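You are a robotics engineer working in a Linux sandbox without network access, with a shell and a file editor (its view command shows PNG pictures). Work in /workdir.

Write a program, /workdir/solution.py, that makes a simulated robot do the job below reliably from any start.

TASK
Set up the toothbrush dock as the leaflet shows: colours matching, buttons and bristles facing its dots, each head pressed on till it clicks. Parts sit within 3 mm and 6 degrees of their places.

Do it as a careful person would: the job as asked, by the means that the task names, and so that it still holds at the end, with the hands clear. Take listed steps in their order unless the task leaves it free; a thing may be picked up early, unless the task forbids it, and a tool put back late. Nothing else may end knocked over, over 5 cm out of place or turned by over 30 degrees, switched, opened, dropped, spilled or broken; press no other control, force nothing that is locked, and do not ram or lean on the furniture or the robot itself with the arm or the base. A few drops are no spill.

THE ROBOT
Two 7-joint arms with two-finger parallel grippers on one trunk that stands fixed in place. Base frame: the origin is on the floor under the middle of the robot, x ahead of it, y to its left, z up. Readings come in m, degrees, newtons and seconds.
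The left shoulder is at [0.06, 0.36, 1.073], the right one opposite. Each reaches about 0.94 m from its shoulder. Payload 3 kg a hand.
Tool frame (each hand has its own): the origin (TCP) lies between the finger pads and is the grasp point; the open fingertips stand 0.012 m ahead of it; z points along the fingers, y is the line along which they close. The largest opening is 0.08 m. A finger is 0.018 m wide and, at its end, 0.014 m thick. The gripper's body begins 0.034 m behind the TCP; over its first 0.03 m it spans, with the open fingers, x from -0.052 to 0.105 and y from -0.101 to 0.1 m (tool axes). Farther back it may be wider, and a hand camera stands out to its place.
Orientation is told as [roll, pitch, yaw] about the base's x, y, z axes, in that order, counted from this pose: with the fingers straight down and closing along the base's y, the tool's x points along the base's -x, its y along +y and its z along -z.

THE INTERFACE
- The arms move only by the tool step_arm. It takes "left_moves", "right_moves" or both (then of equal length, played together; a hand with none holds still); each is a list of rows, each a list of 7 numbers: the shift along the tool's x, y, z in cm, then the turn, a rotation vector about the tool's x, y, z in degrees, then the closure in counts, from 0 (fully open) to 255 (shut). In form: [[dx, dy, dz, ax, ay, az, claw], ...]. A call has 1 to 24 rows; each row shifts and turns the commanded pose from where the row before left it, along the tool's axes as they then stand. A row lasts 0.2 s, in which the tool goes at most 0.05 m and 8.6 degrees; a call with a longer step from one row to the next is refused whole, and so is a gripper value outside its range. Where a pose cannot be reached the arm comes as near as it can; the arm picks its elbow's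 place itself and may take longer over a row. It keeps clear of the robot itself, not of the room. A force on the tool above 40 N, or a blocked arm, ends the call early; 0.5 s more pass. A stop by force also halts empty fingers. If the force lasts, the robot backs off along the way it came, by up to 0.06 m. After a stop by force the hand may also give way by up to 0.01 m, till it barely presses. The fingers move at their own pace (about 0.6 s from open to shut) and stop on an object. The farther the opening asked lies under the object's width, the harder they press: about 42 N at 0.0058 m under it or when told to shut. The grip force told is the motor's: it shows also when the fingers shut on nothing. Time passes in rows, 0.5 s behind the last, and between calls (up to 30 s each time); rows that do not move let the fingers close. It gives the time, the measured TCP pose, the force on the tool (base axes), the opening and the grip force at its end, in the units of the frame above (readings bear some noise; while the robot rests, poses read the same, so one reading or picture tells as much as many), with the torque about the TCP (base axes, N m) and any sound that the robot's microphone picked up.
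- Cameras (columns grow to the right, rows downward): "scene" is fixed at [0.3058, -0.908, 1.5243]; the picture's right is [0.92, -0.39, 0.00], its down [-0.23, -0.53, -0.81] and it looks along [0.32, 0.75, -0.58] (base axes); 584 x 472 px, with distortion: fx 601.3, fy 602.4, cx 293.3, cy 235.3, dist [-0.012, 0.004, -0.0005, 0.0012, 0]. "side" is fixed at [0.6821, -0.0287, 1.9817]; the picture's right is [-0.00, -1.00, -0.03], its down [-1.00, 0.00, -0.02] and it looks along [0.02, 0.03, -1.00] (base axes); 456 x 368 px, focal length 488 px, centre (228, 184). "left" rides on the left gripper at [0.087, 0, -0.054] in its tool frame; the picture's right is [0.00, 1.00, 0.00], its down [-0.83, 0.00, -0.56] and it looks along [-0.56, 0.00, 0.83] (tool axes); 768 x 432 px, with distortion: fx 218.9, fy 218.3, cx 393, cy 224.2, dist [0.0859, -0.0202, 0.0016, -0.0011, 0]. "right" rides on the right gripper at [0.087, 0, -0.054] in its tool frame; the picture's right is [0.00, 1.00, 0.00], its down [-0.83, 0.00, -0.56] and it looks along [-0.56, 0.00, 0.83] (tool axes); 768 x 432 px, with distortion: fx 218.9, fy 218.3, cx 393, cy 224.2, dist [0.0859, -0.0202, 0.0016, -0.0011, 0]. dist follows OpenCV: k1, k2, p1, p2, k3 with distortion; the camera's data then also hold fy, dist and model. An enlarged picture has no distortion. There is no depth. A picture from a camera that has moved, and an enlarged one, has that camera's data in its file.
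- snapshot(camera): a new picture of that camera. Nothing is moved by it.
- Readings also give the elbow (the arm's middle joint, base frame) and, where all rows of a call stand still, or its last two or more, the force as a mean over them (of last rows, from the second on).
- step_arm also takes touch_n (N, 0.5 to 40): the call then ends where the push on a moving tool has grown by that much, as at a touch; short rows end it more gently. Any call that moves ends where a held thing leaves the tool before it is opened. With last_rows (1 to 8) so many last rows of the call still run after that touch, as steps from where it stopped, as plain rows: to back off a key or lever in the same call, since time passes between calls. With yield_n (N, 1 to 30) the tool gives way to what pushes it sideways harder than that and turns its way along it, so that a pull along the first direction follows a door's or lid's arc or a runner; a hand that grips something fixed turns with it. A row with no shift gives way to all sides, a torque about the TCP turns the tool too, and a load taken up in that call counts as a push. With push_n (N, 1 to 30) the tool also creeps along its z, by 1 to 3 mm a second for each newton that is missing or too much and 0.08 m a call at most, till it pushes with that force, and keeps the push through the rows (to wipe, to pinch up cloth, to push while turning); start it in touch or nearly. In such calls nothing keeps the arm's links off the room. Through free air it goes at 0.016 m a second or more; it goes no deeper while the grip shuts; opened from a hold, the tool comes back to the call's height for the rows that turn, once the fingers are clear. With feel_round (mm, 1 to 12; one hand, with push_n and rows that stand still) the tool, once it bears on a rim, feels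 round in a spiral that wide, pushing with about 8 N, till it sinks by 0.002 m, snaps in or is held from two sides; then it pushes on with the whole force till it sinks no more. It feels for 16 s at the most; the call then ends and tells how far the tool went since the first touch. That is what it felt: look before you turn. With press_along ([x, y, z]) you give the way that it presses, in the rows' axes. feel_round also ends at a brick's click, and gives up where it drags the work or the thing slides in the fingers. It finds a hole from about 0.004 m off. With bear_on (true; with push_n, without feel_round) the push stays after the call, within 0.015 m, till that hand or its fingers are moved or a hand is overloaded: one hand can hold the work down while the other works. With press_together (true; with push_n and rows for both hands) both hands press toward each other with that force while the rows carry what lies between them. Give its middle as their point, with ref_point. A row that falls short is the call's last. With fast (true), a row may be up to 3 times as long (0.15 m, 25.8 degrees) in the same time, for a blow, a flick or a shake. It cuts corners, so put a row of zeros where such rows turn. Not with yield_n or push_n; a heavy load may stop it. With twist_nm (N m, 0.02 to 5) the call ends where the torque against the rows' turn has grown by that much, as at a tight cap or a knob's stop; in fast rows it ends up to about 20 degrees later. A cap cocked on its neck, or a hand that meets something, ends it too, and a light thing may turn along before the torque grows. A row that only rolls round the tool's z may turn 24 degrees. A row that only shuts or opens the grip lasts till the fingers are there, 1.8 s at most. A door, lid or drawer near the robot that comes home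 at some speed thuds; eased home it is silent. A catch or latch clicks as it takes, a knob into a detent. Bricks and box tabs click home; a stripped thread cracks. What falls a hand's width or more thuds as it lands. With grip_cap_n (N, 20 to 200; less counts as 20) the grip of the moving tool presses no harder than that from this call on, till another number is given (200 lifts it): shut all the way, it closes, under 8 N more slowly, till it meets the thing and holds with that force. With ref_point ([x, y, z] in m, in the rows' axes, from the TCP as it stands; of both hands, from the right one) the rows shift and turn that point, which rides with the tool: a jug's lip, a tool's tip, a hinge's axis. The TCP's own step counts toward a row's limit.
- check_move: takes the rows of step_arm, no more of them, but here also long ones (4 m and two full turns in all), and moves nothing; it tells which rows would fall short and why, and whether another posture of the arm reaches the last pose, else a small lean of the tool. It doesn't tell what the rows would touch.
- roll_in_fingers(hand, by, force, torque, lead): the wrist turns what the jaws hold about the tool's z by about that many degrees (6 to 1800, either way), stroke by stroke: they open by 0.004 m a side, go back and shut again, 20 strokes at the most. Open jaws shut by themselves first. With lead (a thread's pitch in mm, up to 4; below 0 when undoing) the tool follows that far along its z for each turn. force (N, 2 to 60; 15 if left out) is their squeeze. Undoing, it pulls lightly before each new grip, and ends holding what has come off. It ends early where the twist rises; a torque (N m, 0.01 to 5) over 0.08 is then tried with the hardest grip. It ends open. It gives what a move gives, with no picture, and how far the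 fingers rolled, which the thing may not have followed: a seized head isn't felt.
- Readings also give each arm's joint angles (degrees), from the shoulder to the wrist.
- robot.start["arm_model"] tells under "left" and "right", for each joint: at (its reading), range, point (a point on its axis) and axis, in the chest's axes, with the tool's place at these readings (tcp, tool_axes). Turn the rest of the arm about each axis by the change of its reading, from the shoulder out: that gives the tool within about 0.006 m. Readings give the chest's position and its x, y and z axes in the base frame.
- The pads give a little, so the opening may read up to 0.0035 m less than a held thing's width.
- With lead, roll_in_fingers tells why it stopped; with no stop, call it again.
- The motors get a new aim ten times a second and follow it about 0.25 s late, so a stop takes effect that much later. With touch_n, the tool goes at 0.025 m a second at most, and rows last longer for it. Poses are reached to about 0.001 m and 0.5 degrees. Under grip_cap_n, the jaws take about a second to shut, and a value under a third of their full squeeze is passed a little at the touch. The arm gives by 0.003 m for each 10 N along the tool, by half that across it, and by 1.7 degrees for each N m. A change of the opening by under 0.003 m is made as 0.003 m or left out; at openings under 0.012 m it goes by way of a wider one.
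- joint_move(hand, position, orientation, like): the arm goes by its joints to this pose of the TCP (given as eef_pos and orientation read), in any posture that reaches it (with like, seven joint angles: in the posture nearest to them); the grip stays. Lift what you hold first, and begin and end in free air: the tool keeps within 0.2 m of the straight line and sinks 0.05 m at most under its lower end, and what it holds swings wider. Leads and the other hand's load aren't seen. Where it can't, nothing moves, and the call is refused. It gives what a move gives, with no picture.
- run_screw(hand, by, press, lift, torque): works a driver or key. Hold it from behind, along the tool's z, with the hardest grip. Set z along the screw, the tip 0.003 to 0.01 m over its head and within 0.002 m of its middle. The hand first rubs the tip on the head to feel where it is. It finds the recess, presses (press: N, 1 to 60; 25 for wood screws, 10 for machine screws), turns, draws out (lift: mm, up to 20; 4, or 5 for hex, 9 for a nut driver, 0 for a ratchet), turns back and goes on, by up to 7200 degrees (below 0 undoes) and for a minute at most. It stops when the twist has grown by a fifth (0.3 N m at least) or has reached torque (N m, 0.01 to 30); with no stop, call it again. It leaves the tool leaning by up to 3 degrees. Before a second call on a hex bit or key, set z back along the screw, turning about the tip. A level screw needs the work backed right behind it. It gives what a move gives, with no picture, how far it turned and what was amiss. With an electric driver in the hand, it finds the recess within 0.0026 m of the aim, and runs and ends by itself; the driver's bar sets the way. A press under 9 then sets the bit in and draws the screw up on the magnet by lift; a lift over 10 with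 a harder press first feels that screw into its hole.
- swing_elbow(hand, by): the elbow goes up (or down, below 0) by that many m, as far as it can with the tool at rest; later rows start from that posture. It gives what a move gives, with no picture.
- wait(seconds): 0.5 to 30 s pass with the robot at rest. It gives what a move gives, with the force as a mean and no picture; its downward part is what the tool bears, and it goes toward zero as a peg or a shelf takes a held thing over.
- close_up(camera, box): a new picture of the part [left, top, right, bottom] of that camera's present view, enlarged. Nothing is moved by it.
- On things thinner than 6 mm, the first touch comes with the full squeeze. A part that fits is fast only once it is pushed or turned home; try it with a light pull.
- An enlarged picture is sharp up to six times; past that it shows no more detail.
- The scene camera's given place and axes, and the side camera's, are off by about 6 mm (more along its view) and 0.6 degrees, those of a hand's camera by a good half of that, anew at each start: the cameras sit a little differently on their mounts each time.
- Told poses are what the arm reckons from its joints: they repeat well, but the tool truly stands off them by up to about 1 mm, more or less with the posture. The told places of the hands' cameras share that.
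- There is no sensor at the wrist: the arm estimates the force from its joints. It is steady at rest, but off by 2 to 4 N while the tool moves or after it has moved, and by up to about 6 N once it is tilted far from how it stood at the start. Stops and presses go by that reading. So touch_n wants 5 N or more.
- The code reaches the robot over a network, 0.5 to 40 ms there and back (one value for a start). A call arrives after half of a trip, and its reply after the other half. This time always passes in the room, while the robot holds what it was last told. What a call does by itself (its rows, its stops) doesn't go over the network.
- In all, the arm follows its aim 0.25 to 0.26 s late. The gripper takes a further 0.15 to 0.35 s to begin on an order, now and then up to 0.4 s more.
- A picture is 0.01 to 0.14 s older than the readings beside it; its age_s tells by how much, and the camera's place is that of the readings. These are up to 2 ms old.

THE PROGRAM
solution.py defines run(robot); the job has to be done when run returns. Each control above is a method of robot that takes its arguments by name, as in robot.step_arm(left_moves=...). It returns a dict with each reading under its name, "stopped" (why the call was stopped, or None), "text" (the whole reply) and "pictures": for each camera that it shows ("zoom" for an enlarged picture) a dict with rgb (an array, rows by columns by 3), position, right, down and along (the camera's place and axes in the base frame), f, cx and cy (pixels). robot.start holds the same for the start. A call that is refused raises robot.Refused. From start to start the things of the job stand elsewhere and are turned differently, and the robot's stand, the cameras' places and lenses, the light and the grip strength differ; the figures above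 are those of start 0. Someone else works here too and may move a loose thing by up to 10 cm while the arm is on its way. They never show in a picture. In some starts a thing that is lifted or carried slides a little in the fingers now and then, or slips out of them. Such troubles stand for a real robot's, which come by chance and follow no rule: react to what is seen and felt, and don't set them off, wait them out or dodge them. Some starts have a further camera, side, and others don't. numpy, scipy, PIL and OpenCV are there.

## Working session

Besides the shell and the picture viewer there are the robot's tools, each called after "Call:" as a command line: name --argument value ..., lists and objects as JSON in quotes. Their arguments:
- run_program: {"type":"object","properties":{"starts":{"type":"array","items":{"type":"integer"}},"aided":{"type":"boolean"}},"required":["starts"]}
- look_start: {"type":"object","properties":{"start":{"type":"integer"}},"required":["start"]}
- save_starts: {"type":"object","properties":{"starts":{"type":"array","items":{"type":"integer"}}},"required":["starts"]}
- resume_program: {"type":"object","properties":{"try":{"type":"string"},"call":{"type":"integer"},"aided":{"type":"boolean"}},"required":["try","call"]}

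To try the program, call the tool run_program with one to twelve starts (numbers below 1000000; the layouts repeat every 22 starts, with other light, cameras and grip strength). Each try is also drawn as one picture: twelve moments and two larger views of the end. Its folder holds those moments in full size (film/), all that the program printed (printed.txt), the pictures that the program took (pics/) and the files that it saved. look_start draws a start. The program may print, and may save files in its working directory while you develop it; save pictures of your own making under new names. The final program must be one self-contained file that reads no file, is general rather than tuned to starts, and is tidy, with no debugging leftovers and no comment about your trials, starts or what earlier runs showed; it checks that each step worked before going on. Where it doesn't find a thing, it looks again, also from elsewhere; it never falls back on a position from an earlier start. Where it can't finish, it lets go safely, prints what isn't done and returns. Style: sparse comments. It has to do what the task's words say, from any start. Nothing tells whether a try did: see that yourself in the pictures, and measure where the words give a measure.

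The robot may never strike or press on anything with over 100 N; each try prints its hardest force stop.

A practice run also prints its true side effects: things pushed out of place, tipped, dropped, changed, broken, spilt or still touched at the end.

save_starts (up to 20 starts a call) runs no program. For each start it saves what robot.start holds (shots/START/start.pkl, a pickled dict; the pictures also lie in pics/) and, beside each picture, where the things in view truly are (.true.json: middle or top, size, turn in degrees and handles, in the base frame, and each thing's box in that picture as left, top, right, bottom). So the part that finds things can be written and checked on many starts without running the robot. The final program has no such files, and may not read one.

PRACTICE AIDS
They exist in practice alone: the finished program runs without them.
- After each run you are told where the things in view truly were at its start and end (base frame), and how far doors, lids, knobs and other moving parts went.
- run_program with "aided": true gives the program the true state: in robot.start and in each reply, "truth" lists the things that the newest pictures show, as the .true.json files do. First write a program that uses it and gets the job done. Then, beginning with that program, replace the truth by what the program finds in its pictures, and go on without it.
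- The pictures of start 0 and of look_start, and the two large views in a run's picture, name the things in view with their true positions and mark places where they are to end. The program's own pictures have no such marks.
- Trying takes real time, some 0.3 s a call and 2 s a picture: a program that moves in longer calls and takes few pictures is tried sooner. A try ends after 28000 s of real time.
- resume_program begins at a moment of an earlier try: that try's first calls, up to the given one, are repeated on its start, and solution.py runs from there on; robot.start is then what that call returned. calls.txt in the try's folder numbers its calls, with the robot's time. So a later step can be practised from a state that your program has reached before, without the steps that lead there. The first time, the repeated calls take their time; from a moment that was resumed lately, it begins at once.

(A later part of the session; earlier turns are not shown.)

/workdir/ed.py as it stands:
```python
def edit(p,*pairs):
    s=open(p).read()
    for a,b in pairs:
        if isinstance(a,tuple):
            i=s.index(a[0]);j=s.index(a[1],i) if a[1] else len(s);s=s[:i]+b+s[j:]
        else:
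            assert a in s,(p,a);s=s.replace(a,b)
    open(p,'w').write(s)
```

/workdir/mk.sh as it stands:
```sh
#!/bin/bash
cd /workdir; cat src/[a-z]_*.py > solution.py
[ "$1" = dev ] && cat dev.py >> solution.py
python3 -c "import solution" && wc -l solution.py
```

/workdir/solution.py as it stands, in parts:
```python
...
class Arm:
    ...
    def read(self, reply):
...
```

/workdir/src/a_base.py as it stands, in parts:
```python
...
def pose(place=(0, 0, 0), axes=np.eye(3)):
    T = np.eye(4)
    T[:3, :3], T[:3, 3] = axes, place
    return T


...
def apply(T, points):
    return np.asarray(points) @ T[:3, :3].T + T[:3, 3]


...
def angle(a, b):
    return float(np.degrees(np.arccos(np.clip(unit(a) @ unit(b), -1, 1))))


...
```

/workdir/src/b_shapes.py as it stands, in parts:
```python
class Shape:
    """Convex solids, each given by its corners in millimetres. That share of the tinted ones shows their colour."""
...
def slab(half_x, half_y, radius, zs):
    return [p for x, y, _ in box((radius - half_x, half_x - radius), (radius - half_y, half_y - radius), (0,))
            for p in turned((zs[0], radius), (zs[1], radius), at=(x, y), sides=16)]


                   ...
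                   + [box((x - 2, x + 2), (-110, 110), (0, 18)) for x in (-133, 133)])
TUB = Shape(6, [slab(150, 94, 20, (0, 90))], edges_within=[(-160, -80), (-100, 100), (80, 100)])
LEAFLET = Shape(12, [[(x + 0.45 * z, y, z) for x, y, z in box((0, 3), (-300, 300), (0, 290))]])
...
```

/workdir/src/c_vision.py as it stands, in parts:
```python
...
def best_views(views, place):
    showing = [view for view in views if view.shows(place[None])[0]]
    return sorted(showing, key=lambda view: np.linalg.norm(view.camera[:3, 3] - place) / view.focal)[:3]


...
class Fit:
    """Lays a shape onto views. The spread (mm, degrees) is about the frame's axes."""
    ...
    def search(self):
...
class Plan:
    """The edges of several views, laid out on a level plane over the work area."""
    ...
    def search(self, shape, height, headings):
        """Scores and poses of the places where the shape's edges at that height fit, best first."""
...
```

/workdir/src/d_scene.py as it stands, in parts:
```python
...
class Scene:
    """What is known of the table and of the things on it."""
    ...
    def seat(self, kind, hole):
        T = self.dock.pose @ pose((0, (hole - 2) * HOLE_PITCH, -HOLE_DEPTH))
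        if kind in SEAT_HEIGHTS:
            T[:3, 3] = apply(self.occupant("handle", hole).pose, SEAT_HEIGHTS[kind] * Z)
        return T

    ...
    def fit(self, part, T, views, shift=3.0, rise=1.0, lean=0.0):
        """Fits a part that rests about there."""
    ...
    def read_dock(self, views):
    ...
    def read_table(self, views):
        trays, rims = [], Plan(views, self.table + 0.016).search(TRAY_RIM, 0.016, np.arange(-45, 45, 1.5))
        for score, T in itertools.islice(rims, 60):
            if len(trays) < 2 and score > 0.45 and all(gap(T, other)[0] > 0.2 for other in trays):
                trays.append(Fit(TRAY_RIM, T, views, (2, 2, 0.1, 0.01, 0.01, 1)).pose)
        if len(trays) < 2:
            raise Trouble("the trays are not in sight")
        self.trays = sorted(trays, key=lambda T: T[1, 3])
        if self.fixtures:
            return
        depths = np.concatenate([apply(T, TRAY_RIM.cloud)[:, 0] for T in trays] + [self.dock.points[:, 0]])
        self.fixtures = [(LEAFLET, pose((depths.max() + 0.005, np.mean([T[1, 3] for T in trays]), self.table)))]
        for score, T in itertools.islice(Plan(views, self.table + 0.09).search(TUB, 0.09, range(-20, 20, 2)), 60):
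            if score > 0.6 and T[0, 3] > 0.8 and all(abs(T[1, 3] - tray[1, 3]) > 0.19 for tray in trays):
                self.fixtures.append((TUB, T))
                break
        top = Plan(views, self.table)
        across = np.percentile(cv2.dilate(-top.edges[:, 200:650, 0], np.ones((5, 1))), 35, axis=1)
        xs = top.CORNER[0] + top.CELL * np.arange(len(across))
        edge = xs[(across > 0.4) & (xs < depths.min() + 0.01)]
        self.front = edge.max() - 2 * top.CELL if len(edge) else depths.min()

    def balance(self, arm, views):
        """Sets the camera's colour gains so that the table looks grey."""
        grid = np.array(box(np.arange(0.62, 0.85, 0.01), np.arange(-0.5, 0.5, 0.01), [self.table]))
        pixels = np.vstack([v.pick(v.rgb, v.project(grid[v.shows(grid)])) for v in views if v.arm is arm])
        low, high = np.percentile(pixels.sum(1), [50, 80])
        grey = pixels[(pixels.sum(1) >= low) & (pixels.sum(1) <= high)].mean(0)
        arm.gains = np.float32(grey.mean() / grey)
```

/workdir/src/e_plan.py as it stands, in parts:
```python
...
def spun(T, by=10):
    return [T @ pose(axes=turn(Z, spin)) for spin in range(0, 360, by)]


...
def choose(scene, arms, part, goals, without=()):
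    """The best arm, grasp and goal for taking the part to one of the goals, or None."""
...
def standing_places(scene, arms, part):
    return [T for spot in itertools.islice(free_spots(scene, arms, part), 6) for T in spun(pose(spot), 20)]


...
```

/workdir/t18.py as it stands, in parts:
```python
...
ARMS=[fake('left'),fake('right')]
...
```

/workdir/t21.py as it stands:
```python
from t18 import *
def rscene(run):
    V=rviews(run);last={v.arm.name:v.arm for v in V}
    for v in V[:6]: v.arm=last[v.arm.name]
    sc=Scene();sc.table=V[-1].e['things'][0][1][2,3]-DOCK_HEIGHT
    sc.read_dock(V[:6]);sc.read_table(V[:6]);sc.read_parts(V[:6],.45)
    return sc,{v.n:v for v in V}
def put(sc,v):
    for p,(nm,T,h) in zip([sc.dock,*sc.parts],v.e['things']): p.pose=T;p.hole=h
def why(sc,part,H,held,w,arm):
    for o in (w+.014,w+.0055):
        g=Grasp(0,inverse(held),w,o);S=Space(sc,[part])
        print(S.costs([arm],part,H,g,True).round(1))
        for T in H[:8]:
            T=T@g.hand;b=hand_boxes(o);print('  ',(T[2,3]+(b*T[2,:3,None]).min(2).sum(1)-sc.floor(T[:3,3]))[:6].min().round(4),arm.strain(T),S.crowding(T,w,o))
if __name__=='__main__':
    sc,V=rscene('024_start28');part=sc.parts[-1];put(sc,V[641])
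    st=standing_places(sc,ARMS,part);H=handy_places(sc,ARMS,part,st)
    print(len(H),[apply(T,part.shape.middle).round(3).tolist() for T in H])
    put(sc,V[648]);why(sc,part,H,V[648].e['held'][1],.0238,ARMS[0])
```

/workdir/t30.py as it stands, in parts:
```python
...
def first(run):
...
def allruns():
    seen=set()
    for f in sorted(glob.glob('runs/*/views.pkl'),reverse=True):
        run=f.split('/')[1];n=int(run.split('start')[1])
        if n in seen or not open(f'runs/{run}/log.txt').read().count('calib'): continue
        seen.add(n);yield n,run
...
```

View /tmp/m.png

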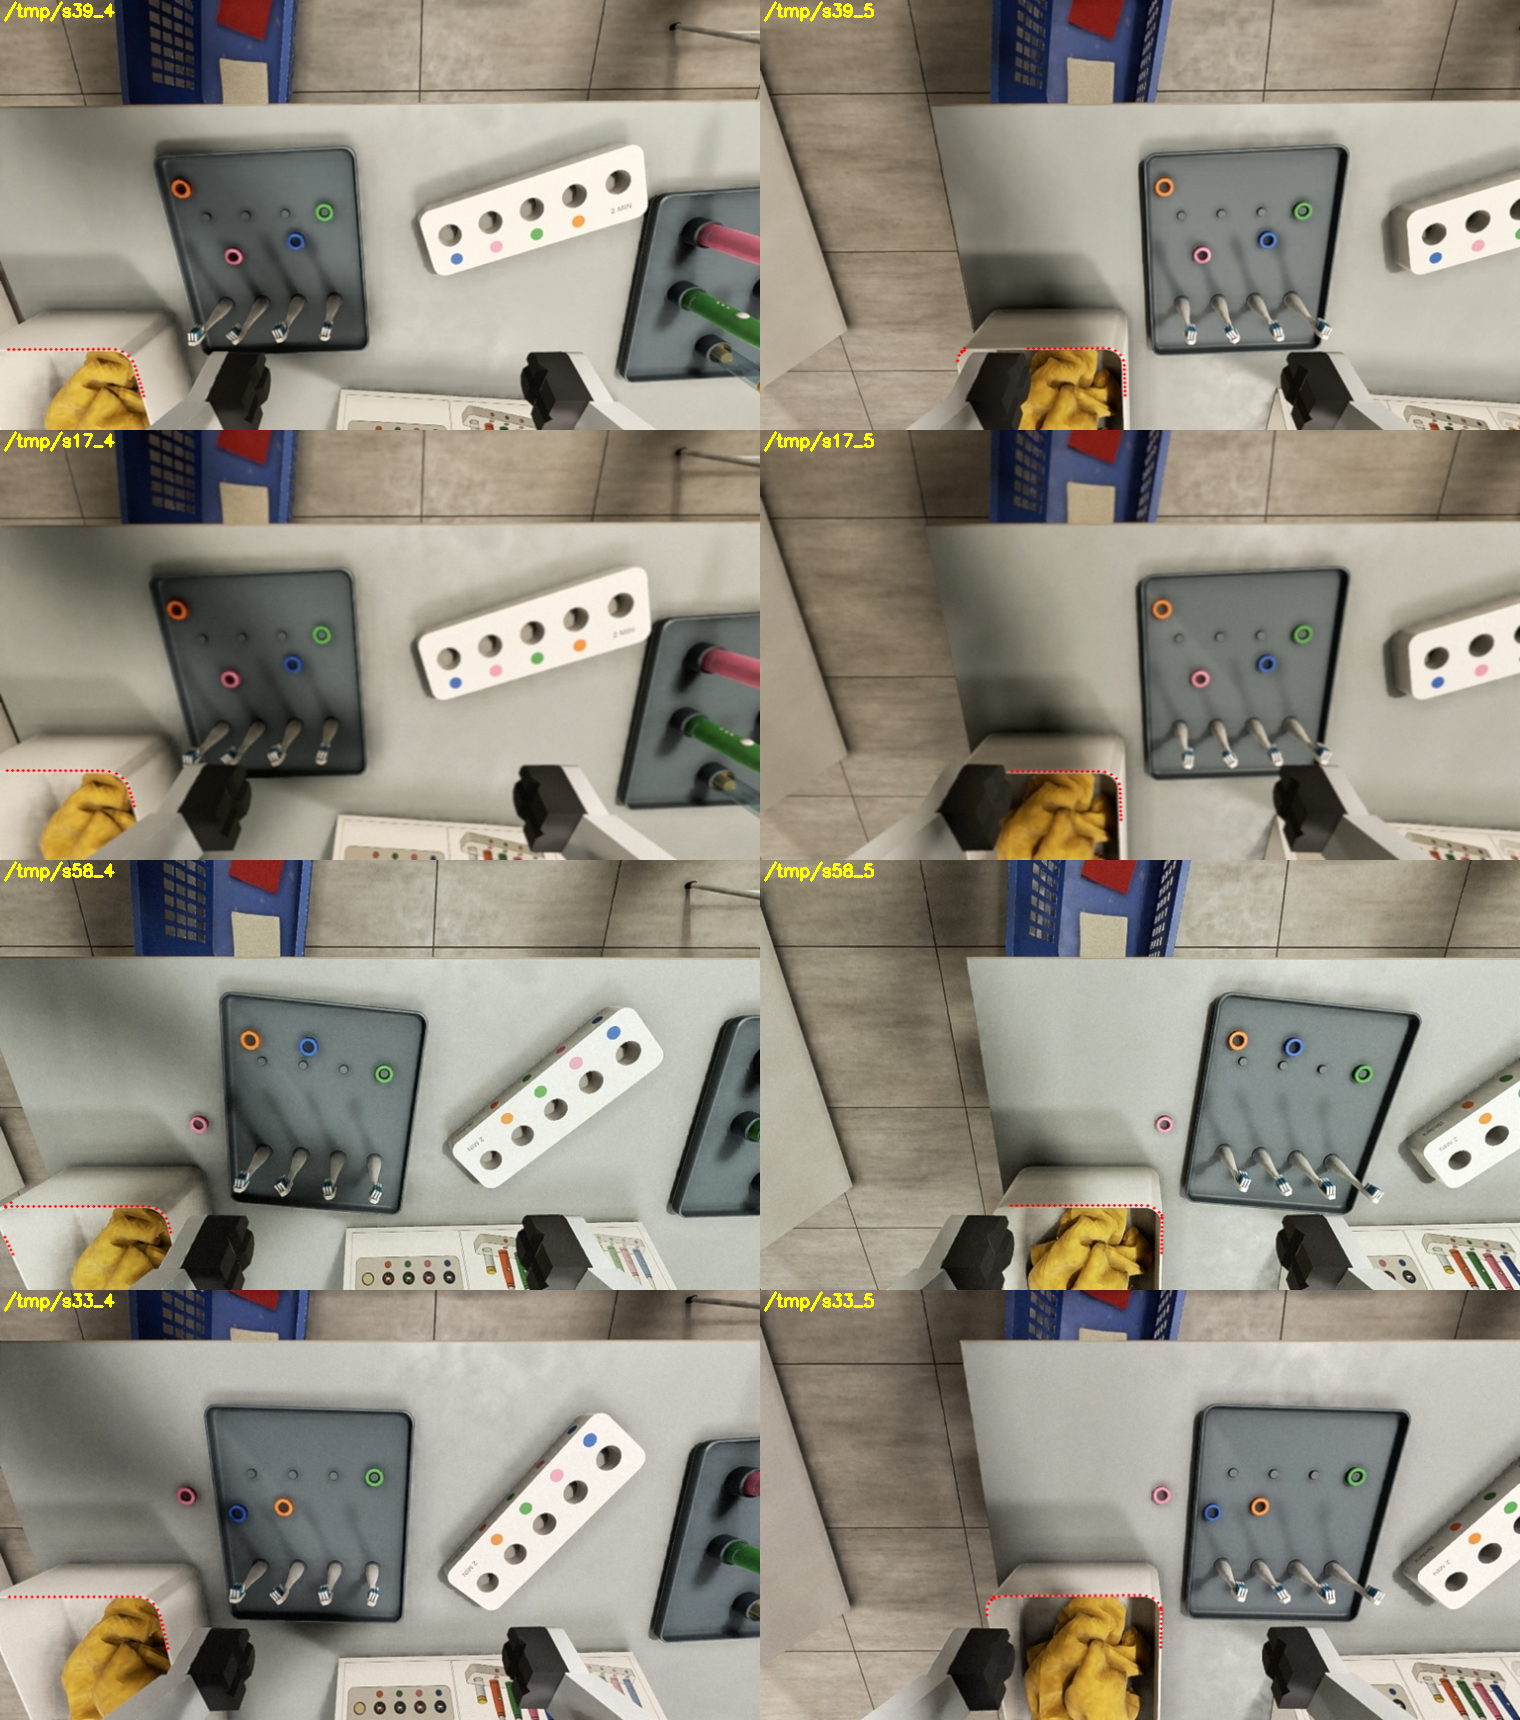

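```bash
cd /workdir && cat > t31.py <<'E'
from t30 import *
FULL = Shape(6, [slab(150, 94, 20, (0, 90))], edges_within=[(-160, -80), (-100, 100), (-1, 100)])
for n,run in sorted(allruns(),key=lambda r:r[0]%22):
    V,K=first(run);c=K['small washing tub']['centre']
    if c[1]>-.6 and n>7: continue
    trays=[K[k]['centre'][1] for k in K if 'tray' in k]
    out=[];t=time.time()
    for rank,(score,T) in enumerate(itertools.islice(Plan(V[:6],.74+.09).search(TUB,.09,range(-20,20,2)),150)):
        if T[0,3]>.8 and all(abs(T[1,3]-y)>.19 for y in trays) and not min(trays)<T[1,3]<max(trays):
            f=Fit(FULL,T,best_views(V,apply(T,(-.15,0,0.02)))[:2],(2,3,.1,.01,.01,1.5))
            out.append((round(f.support+float(score),2),round(f.support,2),round(float(score),2),rank,(f.pose[:2,3]-c[:2]).round(3).tolist()))
    out.sort(reverse=True)
    print(n,c[1],out[:3],len(out),round(time.time()-t,1),flush=True)
E
python3 t31.py
```

```text
0 -0.53 [(1.57, 0.78, 0.79, 0, [0.001, -0.002]), (0.97, 0.37, 0.6, 4, [-0.114, -0.208]), (0.96, 0.44, 0.52, 12, [0.006, 0.015])] 28 1.4
1 -0.63 [(1.52, 0.77, 0.75, 0, [0.002, -0.005]), (0.96, 0.52, 0.44, 41, [0.004, -0.024]), (0.96, 0.45, 0.5, 17, [-0.081, -0.171])] 35 1.5
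2 -0.53 [(1.77, 0.91, 0.87, 0, [0.003, -0.001]), (1.18, 0.56, 0.62, 2, [-0.116, -0.212]), (1.06, 0.56, 0.49, 14, [0.003, 0.024])] 28 1.3
3 -0.53 [(1.67, 0.83, 0.85, 0, [0.002, -0.005]), (1.25, 0.55, 0.7, 1, [-0.076, -0.214]), (1.04, 0.49, 0.55, 13, [0.006, 0.013])] 36 1.4
4 -0.58 [(1.64, 0.72, 0.91, 0, [0.002, -0.006]), (1.03, 0.48, 0.55, 7, [0.006, 0.013]), (0.99, 0.54, 0.45, 29, [-0.012, 0.016])] 28 1.2
5 -0.48 [(1.65, 0.78, 0.87, 0, [0.003, -0.001]), (1.03, 0.53, 0.51, 16, [0.007, -0.02]), (1.03, 0.5, 0.52, 12, [0.032, -0.189])] 29 1.2
6 -0.53 [(1.65, 0.81, 0.85, 0, [0.002, -0.005]), (1.22, 0.56, 0.67, 3, [-0.074, -0.214]), (1.02, 0.49, 0.54, 13, [0.008, 0.013])] 29 1.3
7 -0.58 [(1.71, 0.86, 0.85, 0, [0.002, -0.004]), (1.14, 0.51, 0.63, 4, [-0.075, -0.173]), (0.99, 0.55, 0.45, 46, [0.012, -0.029])] 31 1.3
53 -0.63 [(1.49, 0.79, 0.7, 1, [0.003, -0.003]), (1.0, 0.46, 0.55, 12, [-0.032, -0.004]), (0.94, 0.42, 0.51, 19, [-0.08, -0.172])] 33 1.3
31 -0.63 [(1.59, 0.8, 0.79, 0, [0.003, -0.005]), (0.99, 0.52, 0.47, 34, [0.012, -0.029]), (0.96, 0.37, 0.59, 5, [-0.03, 0.001])] 34 1.4
9 -0.63 [(1.47, 0.76, 0.7, 1, [0.001, -0.005]), (1.03, 0.42, 0.61, 6, [-0.032, 0.001]), (0.95, 0.4, 0.55, 11, [-0.078, -0.171])] 28 1.2
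33 -0.63 [(1.42, 0.79, 0.63, 1, [0.0, -0.005]), (0.94, 0.58, 0.35, 103, [0.002, 0.033]), (0.91, 0.42, 0.49, 26, [-0.079, 1.195])] 26 1.2
11 -0.63 [(1.4, 0.79, 0.62, 2, [0.003, -0.002]), (0.97, 0.58, 0.39, 75, [0.003, 0.033]), (0.89, 0.41, 0.48, 23, [-0.077, 1.195])] 28 1.2
35 -0.63 [(1.44, 0.71, 0.74, 0, [0.001, -0.006]), (0.94, 0.52, 0.42, 51, [0.032, 1.266]), (0.93, 0.46, 0.47, 24, [0.007, -0.027])] 30 1.3
13 -0.63 [(1.39, 0.66, 0.72, 0, [-0.004, 0.001]), (1.14, 0.62, 0.52, 11, [0.003, -0.018]), (0.91, 0.37, 0.55, 5, [-0.119, -0.17])] 30 1.3
58 -0.63 [(1.28, 0.71, 0.57, 3, [0.001, -0.005]), (0.95, 0.57, 0.39, 83, [0.003, 0.028]), (0.85, 0.37, 0.48, 22, [-0.118, 1.229])] 26 1.2
36 -0.63 [(1.46, 0.78, 0.68, 0, [0.002, -0.002]), (1.04, 0.54, 0.5, 16, [0.002, 0.023]), (1.0, 0.53, 0.47, 36, [0.0, -0.021])] 24 1.2
14 -0.63 [(1.37, 0.73, 0.64, 1, [0.0, -0.005]), (0.94, 0.5, 0.44, 42, [-0.116, 1.263]), (0.94, 0.47, 0.47, 23, [-0.116, 1.239])] 23 1.1
39 -0.68 [(1.16, 0.65, 0.5, 16, [0.001, -0.006]), (1.07, 0.52, 0.55, 8, [0.03, 1.271]), (1.05, 0.51, 0.54, 10, [-0.113, 1.271])] 25 1.2
17 -0.68 [(1.07, 0.6, 0.47, 28, [0.003, -0.003]), (1.06, 0.47, 0.59, 4, [-0.112, 1.233]), (1.06, 0.45, 0.61, 1, [0.033, 1.242])] 24 1.2
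```

```bash
cd /workdir && cp -r src src_v4 && python3 - <<'E'
from ed import edit
edit('src/b_shapes.py',("edges_within=[(-160, -80), (-100, 100), (80, 100)])","edges_within=[(-160, -80), (-100, 100), (-1, 100)])"))
edit('src/d_scene.py',('''        for score, T in itertools.islice(Plan(views, self.table + 0.09).search(TUB, 0.09, range(-20, 20, 2)), 60):
            if score > 0.6 and T[0, 3] > 0.8 and all(abs(T[1, 3] - tray[1, 3]) > 0.19 for tray in trays):
                self.fixtures.append((TUB, T))
                break
''','''        self.read_tub(views)
'''),
('''    def balance(self''','''    def read_tub(self, views):
        """Looks for the washing tub beyond the right tray, by its rim and its foot."""
        rims = Plan(views, self.table + 0.09).search(TUB, 0.09, range(-20, 20, 2))
        fits = [(Fit(TUB, T, best_views(views, apply(T, (-0.15, 0, 0.02)))[:2], (2, 3, 0.1, 0.01, 0.01, 1.5)), score)
                for score, T in itertools.islice(rims, 200) if T[0, 3] > 0.8 and T[1, 3] < self.trays[0][1, 3] - 0.19]
        fits.sort(key=lambda entry: -2 * entry[0].support - entry[1])
        self.fixtures += [(TUB, fit.pose) for fit, _ in fits[:1] if fit.support > 0.45]

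    def balance(self'''))
E
awk 'length>120' src/*.py
cat > t31.py <<'E'
from t30 import *
for n,run in sorted(allruns(),key=lambda r:r[0]%22):
    V,K=first(run);c=K['small washing tub']['centre']
    if c[1]>-.6 and n>19: continue
    sc=Scene();sc.read_dock(V);sc.read_table(V)
    print(n,c[1],[(T[:2,3]-c[:2]).round(3).tolist() for s,T in sc.fixtures[1:]],round(sc.trays[0][1,3]-c[1],3),flush=True)
E
python3 t31.py
cat > t32.py <<'E'
from t21 import *
sc,V=rscene('027_start58');put(sc,V[218]);p=[p for p in sc.parts if str(p)=='pink ring'][0]
print(p.pose[:3,3],len(sc.fixtures))
goals=spun(sc.seat('ring',1))
for x in np.arange(.73,.805,.01):
    row=[]
    for y in np.arange(-.70,-.495,.02):
        p.pose=pose((x,y,sc.table));c=choose(sc,ARMS,p,goals)
        if c: row.append('%4.1f/%02d'%(c.cost,angle(c.grasp.hand[:3,2],-Z)+.5))
        else: row.append('  aside' if choose(sc,ARMS,p,standing_places(sc,ARMS,p)) else '   none')
    print(round(x,2),' '.join(row),flush=True)
E
python3 t32.py
```

```text
0 -0.53 [[0.001, -0.002]] 0.241
1 -0.63 [[0.002, -0.005]] 0.245
2 -0.53 [[0.003, -0.001]] 0.239
3 -0.53 [[0.002, -0.005]] 0.248
4 -0.58 [[0.002, -0.006]] 0.235
5 -0.48 [[0.003, -0.001]] 0.246
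6 -0.53 [[0.002, -0.005]] 0.239
7 -0.58 [[0.002, -0.004]] 0.238
8 -0.58 [[0.004, -0.004]] 0.238
53 -0.63 [[0.003, -0.003]] 0.249
31 -0.63 [[0.003, -0.005]] 0.248
9 -0.63 [[0.001, -0.005]] 0.249
10 -0.48 [[0.001, -0.005]] 0.239
33 -0.63 [[0.0, -0.005]] 0.251
11 -0.63 [[0.003, -0.002]] 0.25
12 -0.53 [[0.002, -0.003]] 0.236
35 -0.63 [[0.001, -0.006]] 0.239
13 -0.63 [[-0.004, 0.001]] 0.241
58 -0.63 [[0.001, -0.005]] 0.255
36 -0.63 [[0.002, -0.002]] 0.253
14 -0.63 [[0.0, -0.005]] 0.255
15 -0.53 [[0.004, 0.001]] 0.24
16 -0.53 [[0.003, -0.002]] 0.242
39 -0.68 [[0.001, -0.006]] 0.237
17 -0.68 [[0.003, -0.003]] 0.237
18 -0.58 [[0.001, -0.005]] 0.235
19 -0.53 [[0.0, -0.005]] 0.237
[ 0.76961325 -0.58313536  0.7404306 ] 2
0.73  1.5/00  1.5/00  1.5/00  1.5/00  1.5/00  1.5/00  1.5/00  1.4/00  1.5/00  1.9/00  4.7/00
0.74  1.7/00  1.5/00  1.5/00  1.5/00  1.5/00  1.5/00  1.5/00  1.5/00  1.5/00  2.3/00  5.4/00
0.75  2.5/12  2.3/00  2.2/00  2.1/00  1.9/00  1.8/00  1.7/00  1.9/00  1.5/00  2.5/00    none
0.76  3.2/12  3.1/12  2.9/12  2.8/12  2.7/12  2.7/12  2.5/12  2.6/12  2.2/00  2.7/00    none
0.77  5.4/24  5.3/24  5.2/24  5.2/24  5.2/24  5.2/24  4.8/12  4.0/12  2.9/12  2.9/00    none
0.78  8.6/24  8.3/24  7.8/24  7.6/24  7.2/24  7.1/24  6.7/24  6.5/24  4.9/12  4.9/12    none
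0.79 12.3/24 12.3/24 11.4/24 11.8/24 13.9/24 10.7/24  9.0/24    none  8.7/24    none    none
0.8    none 15.0/24    none    none 11.8/24 10.3/24    none    none 10.8/24    none    none
```

```bash
cd /workdir && ./mk.sh dev && python3 -c "import ast;ast.parse(open('solution.py').read())"
```

```text
1710 solution.py
```

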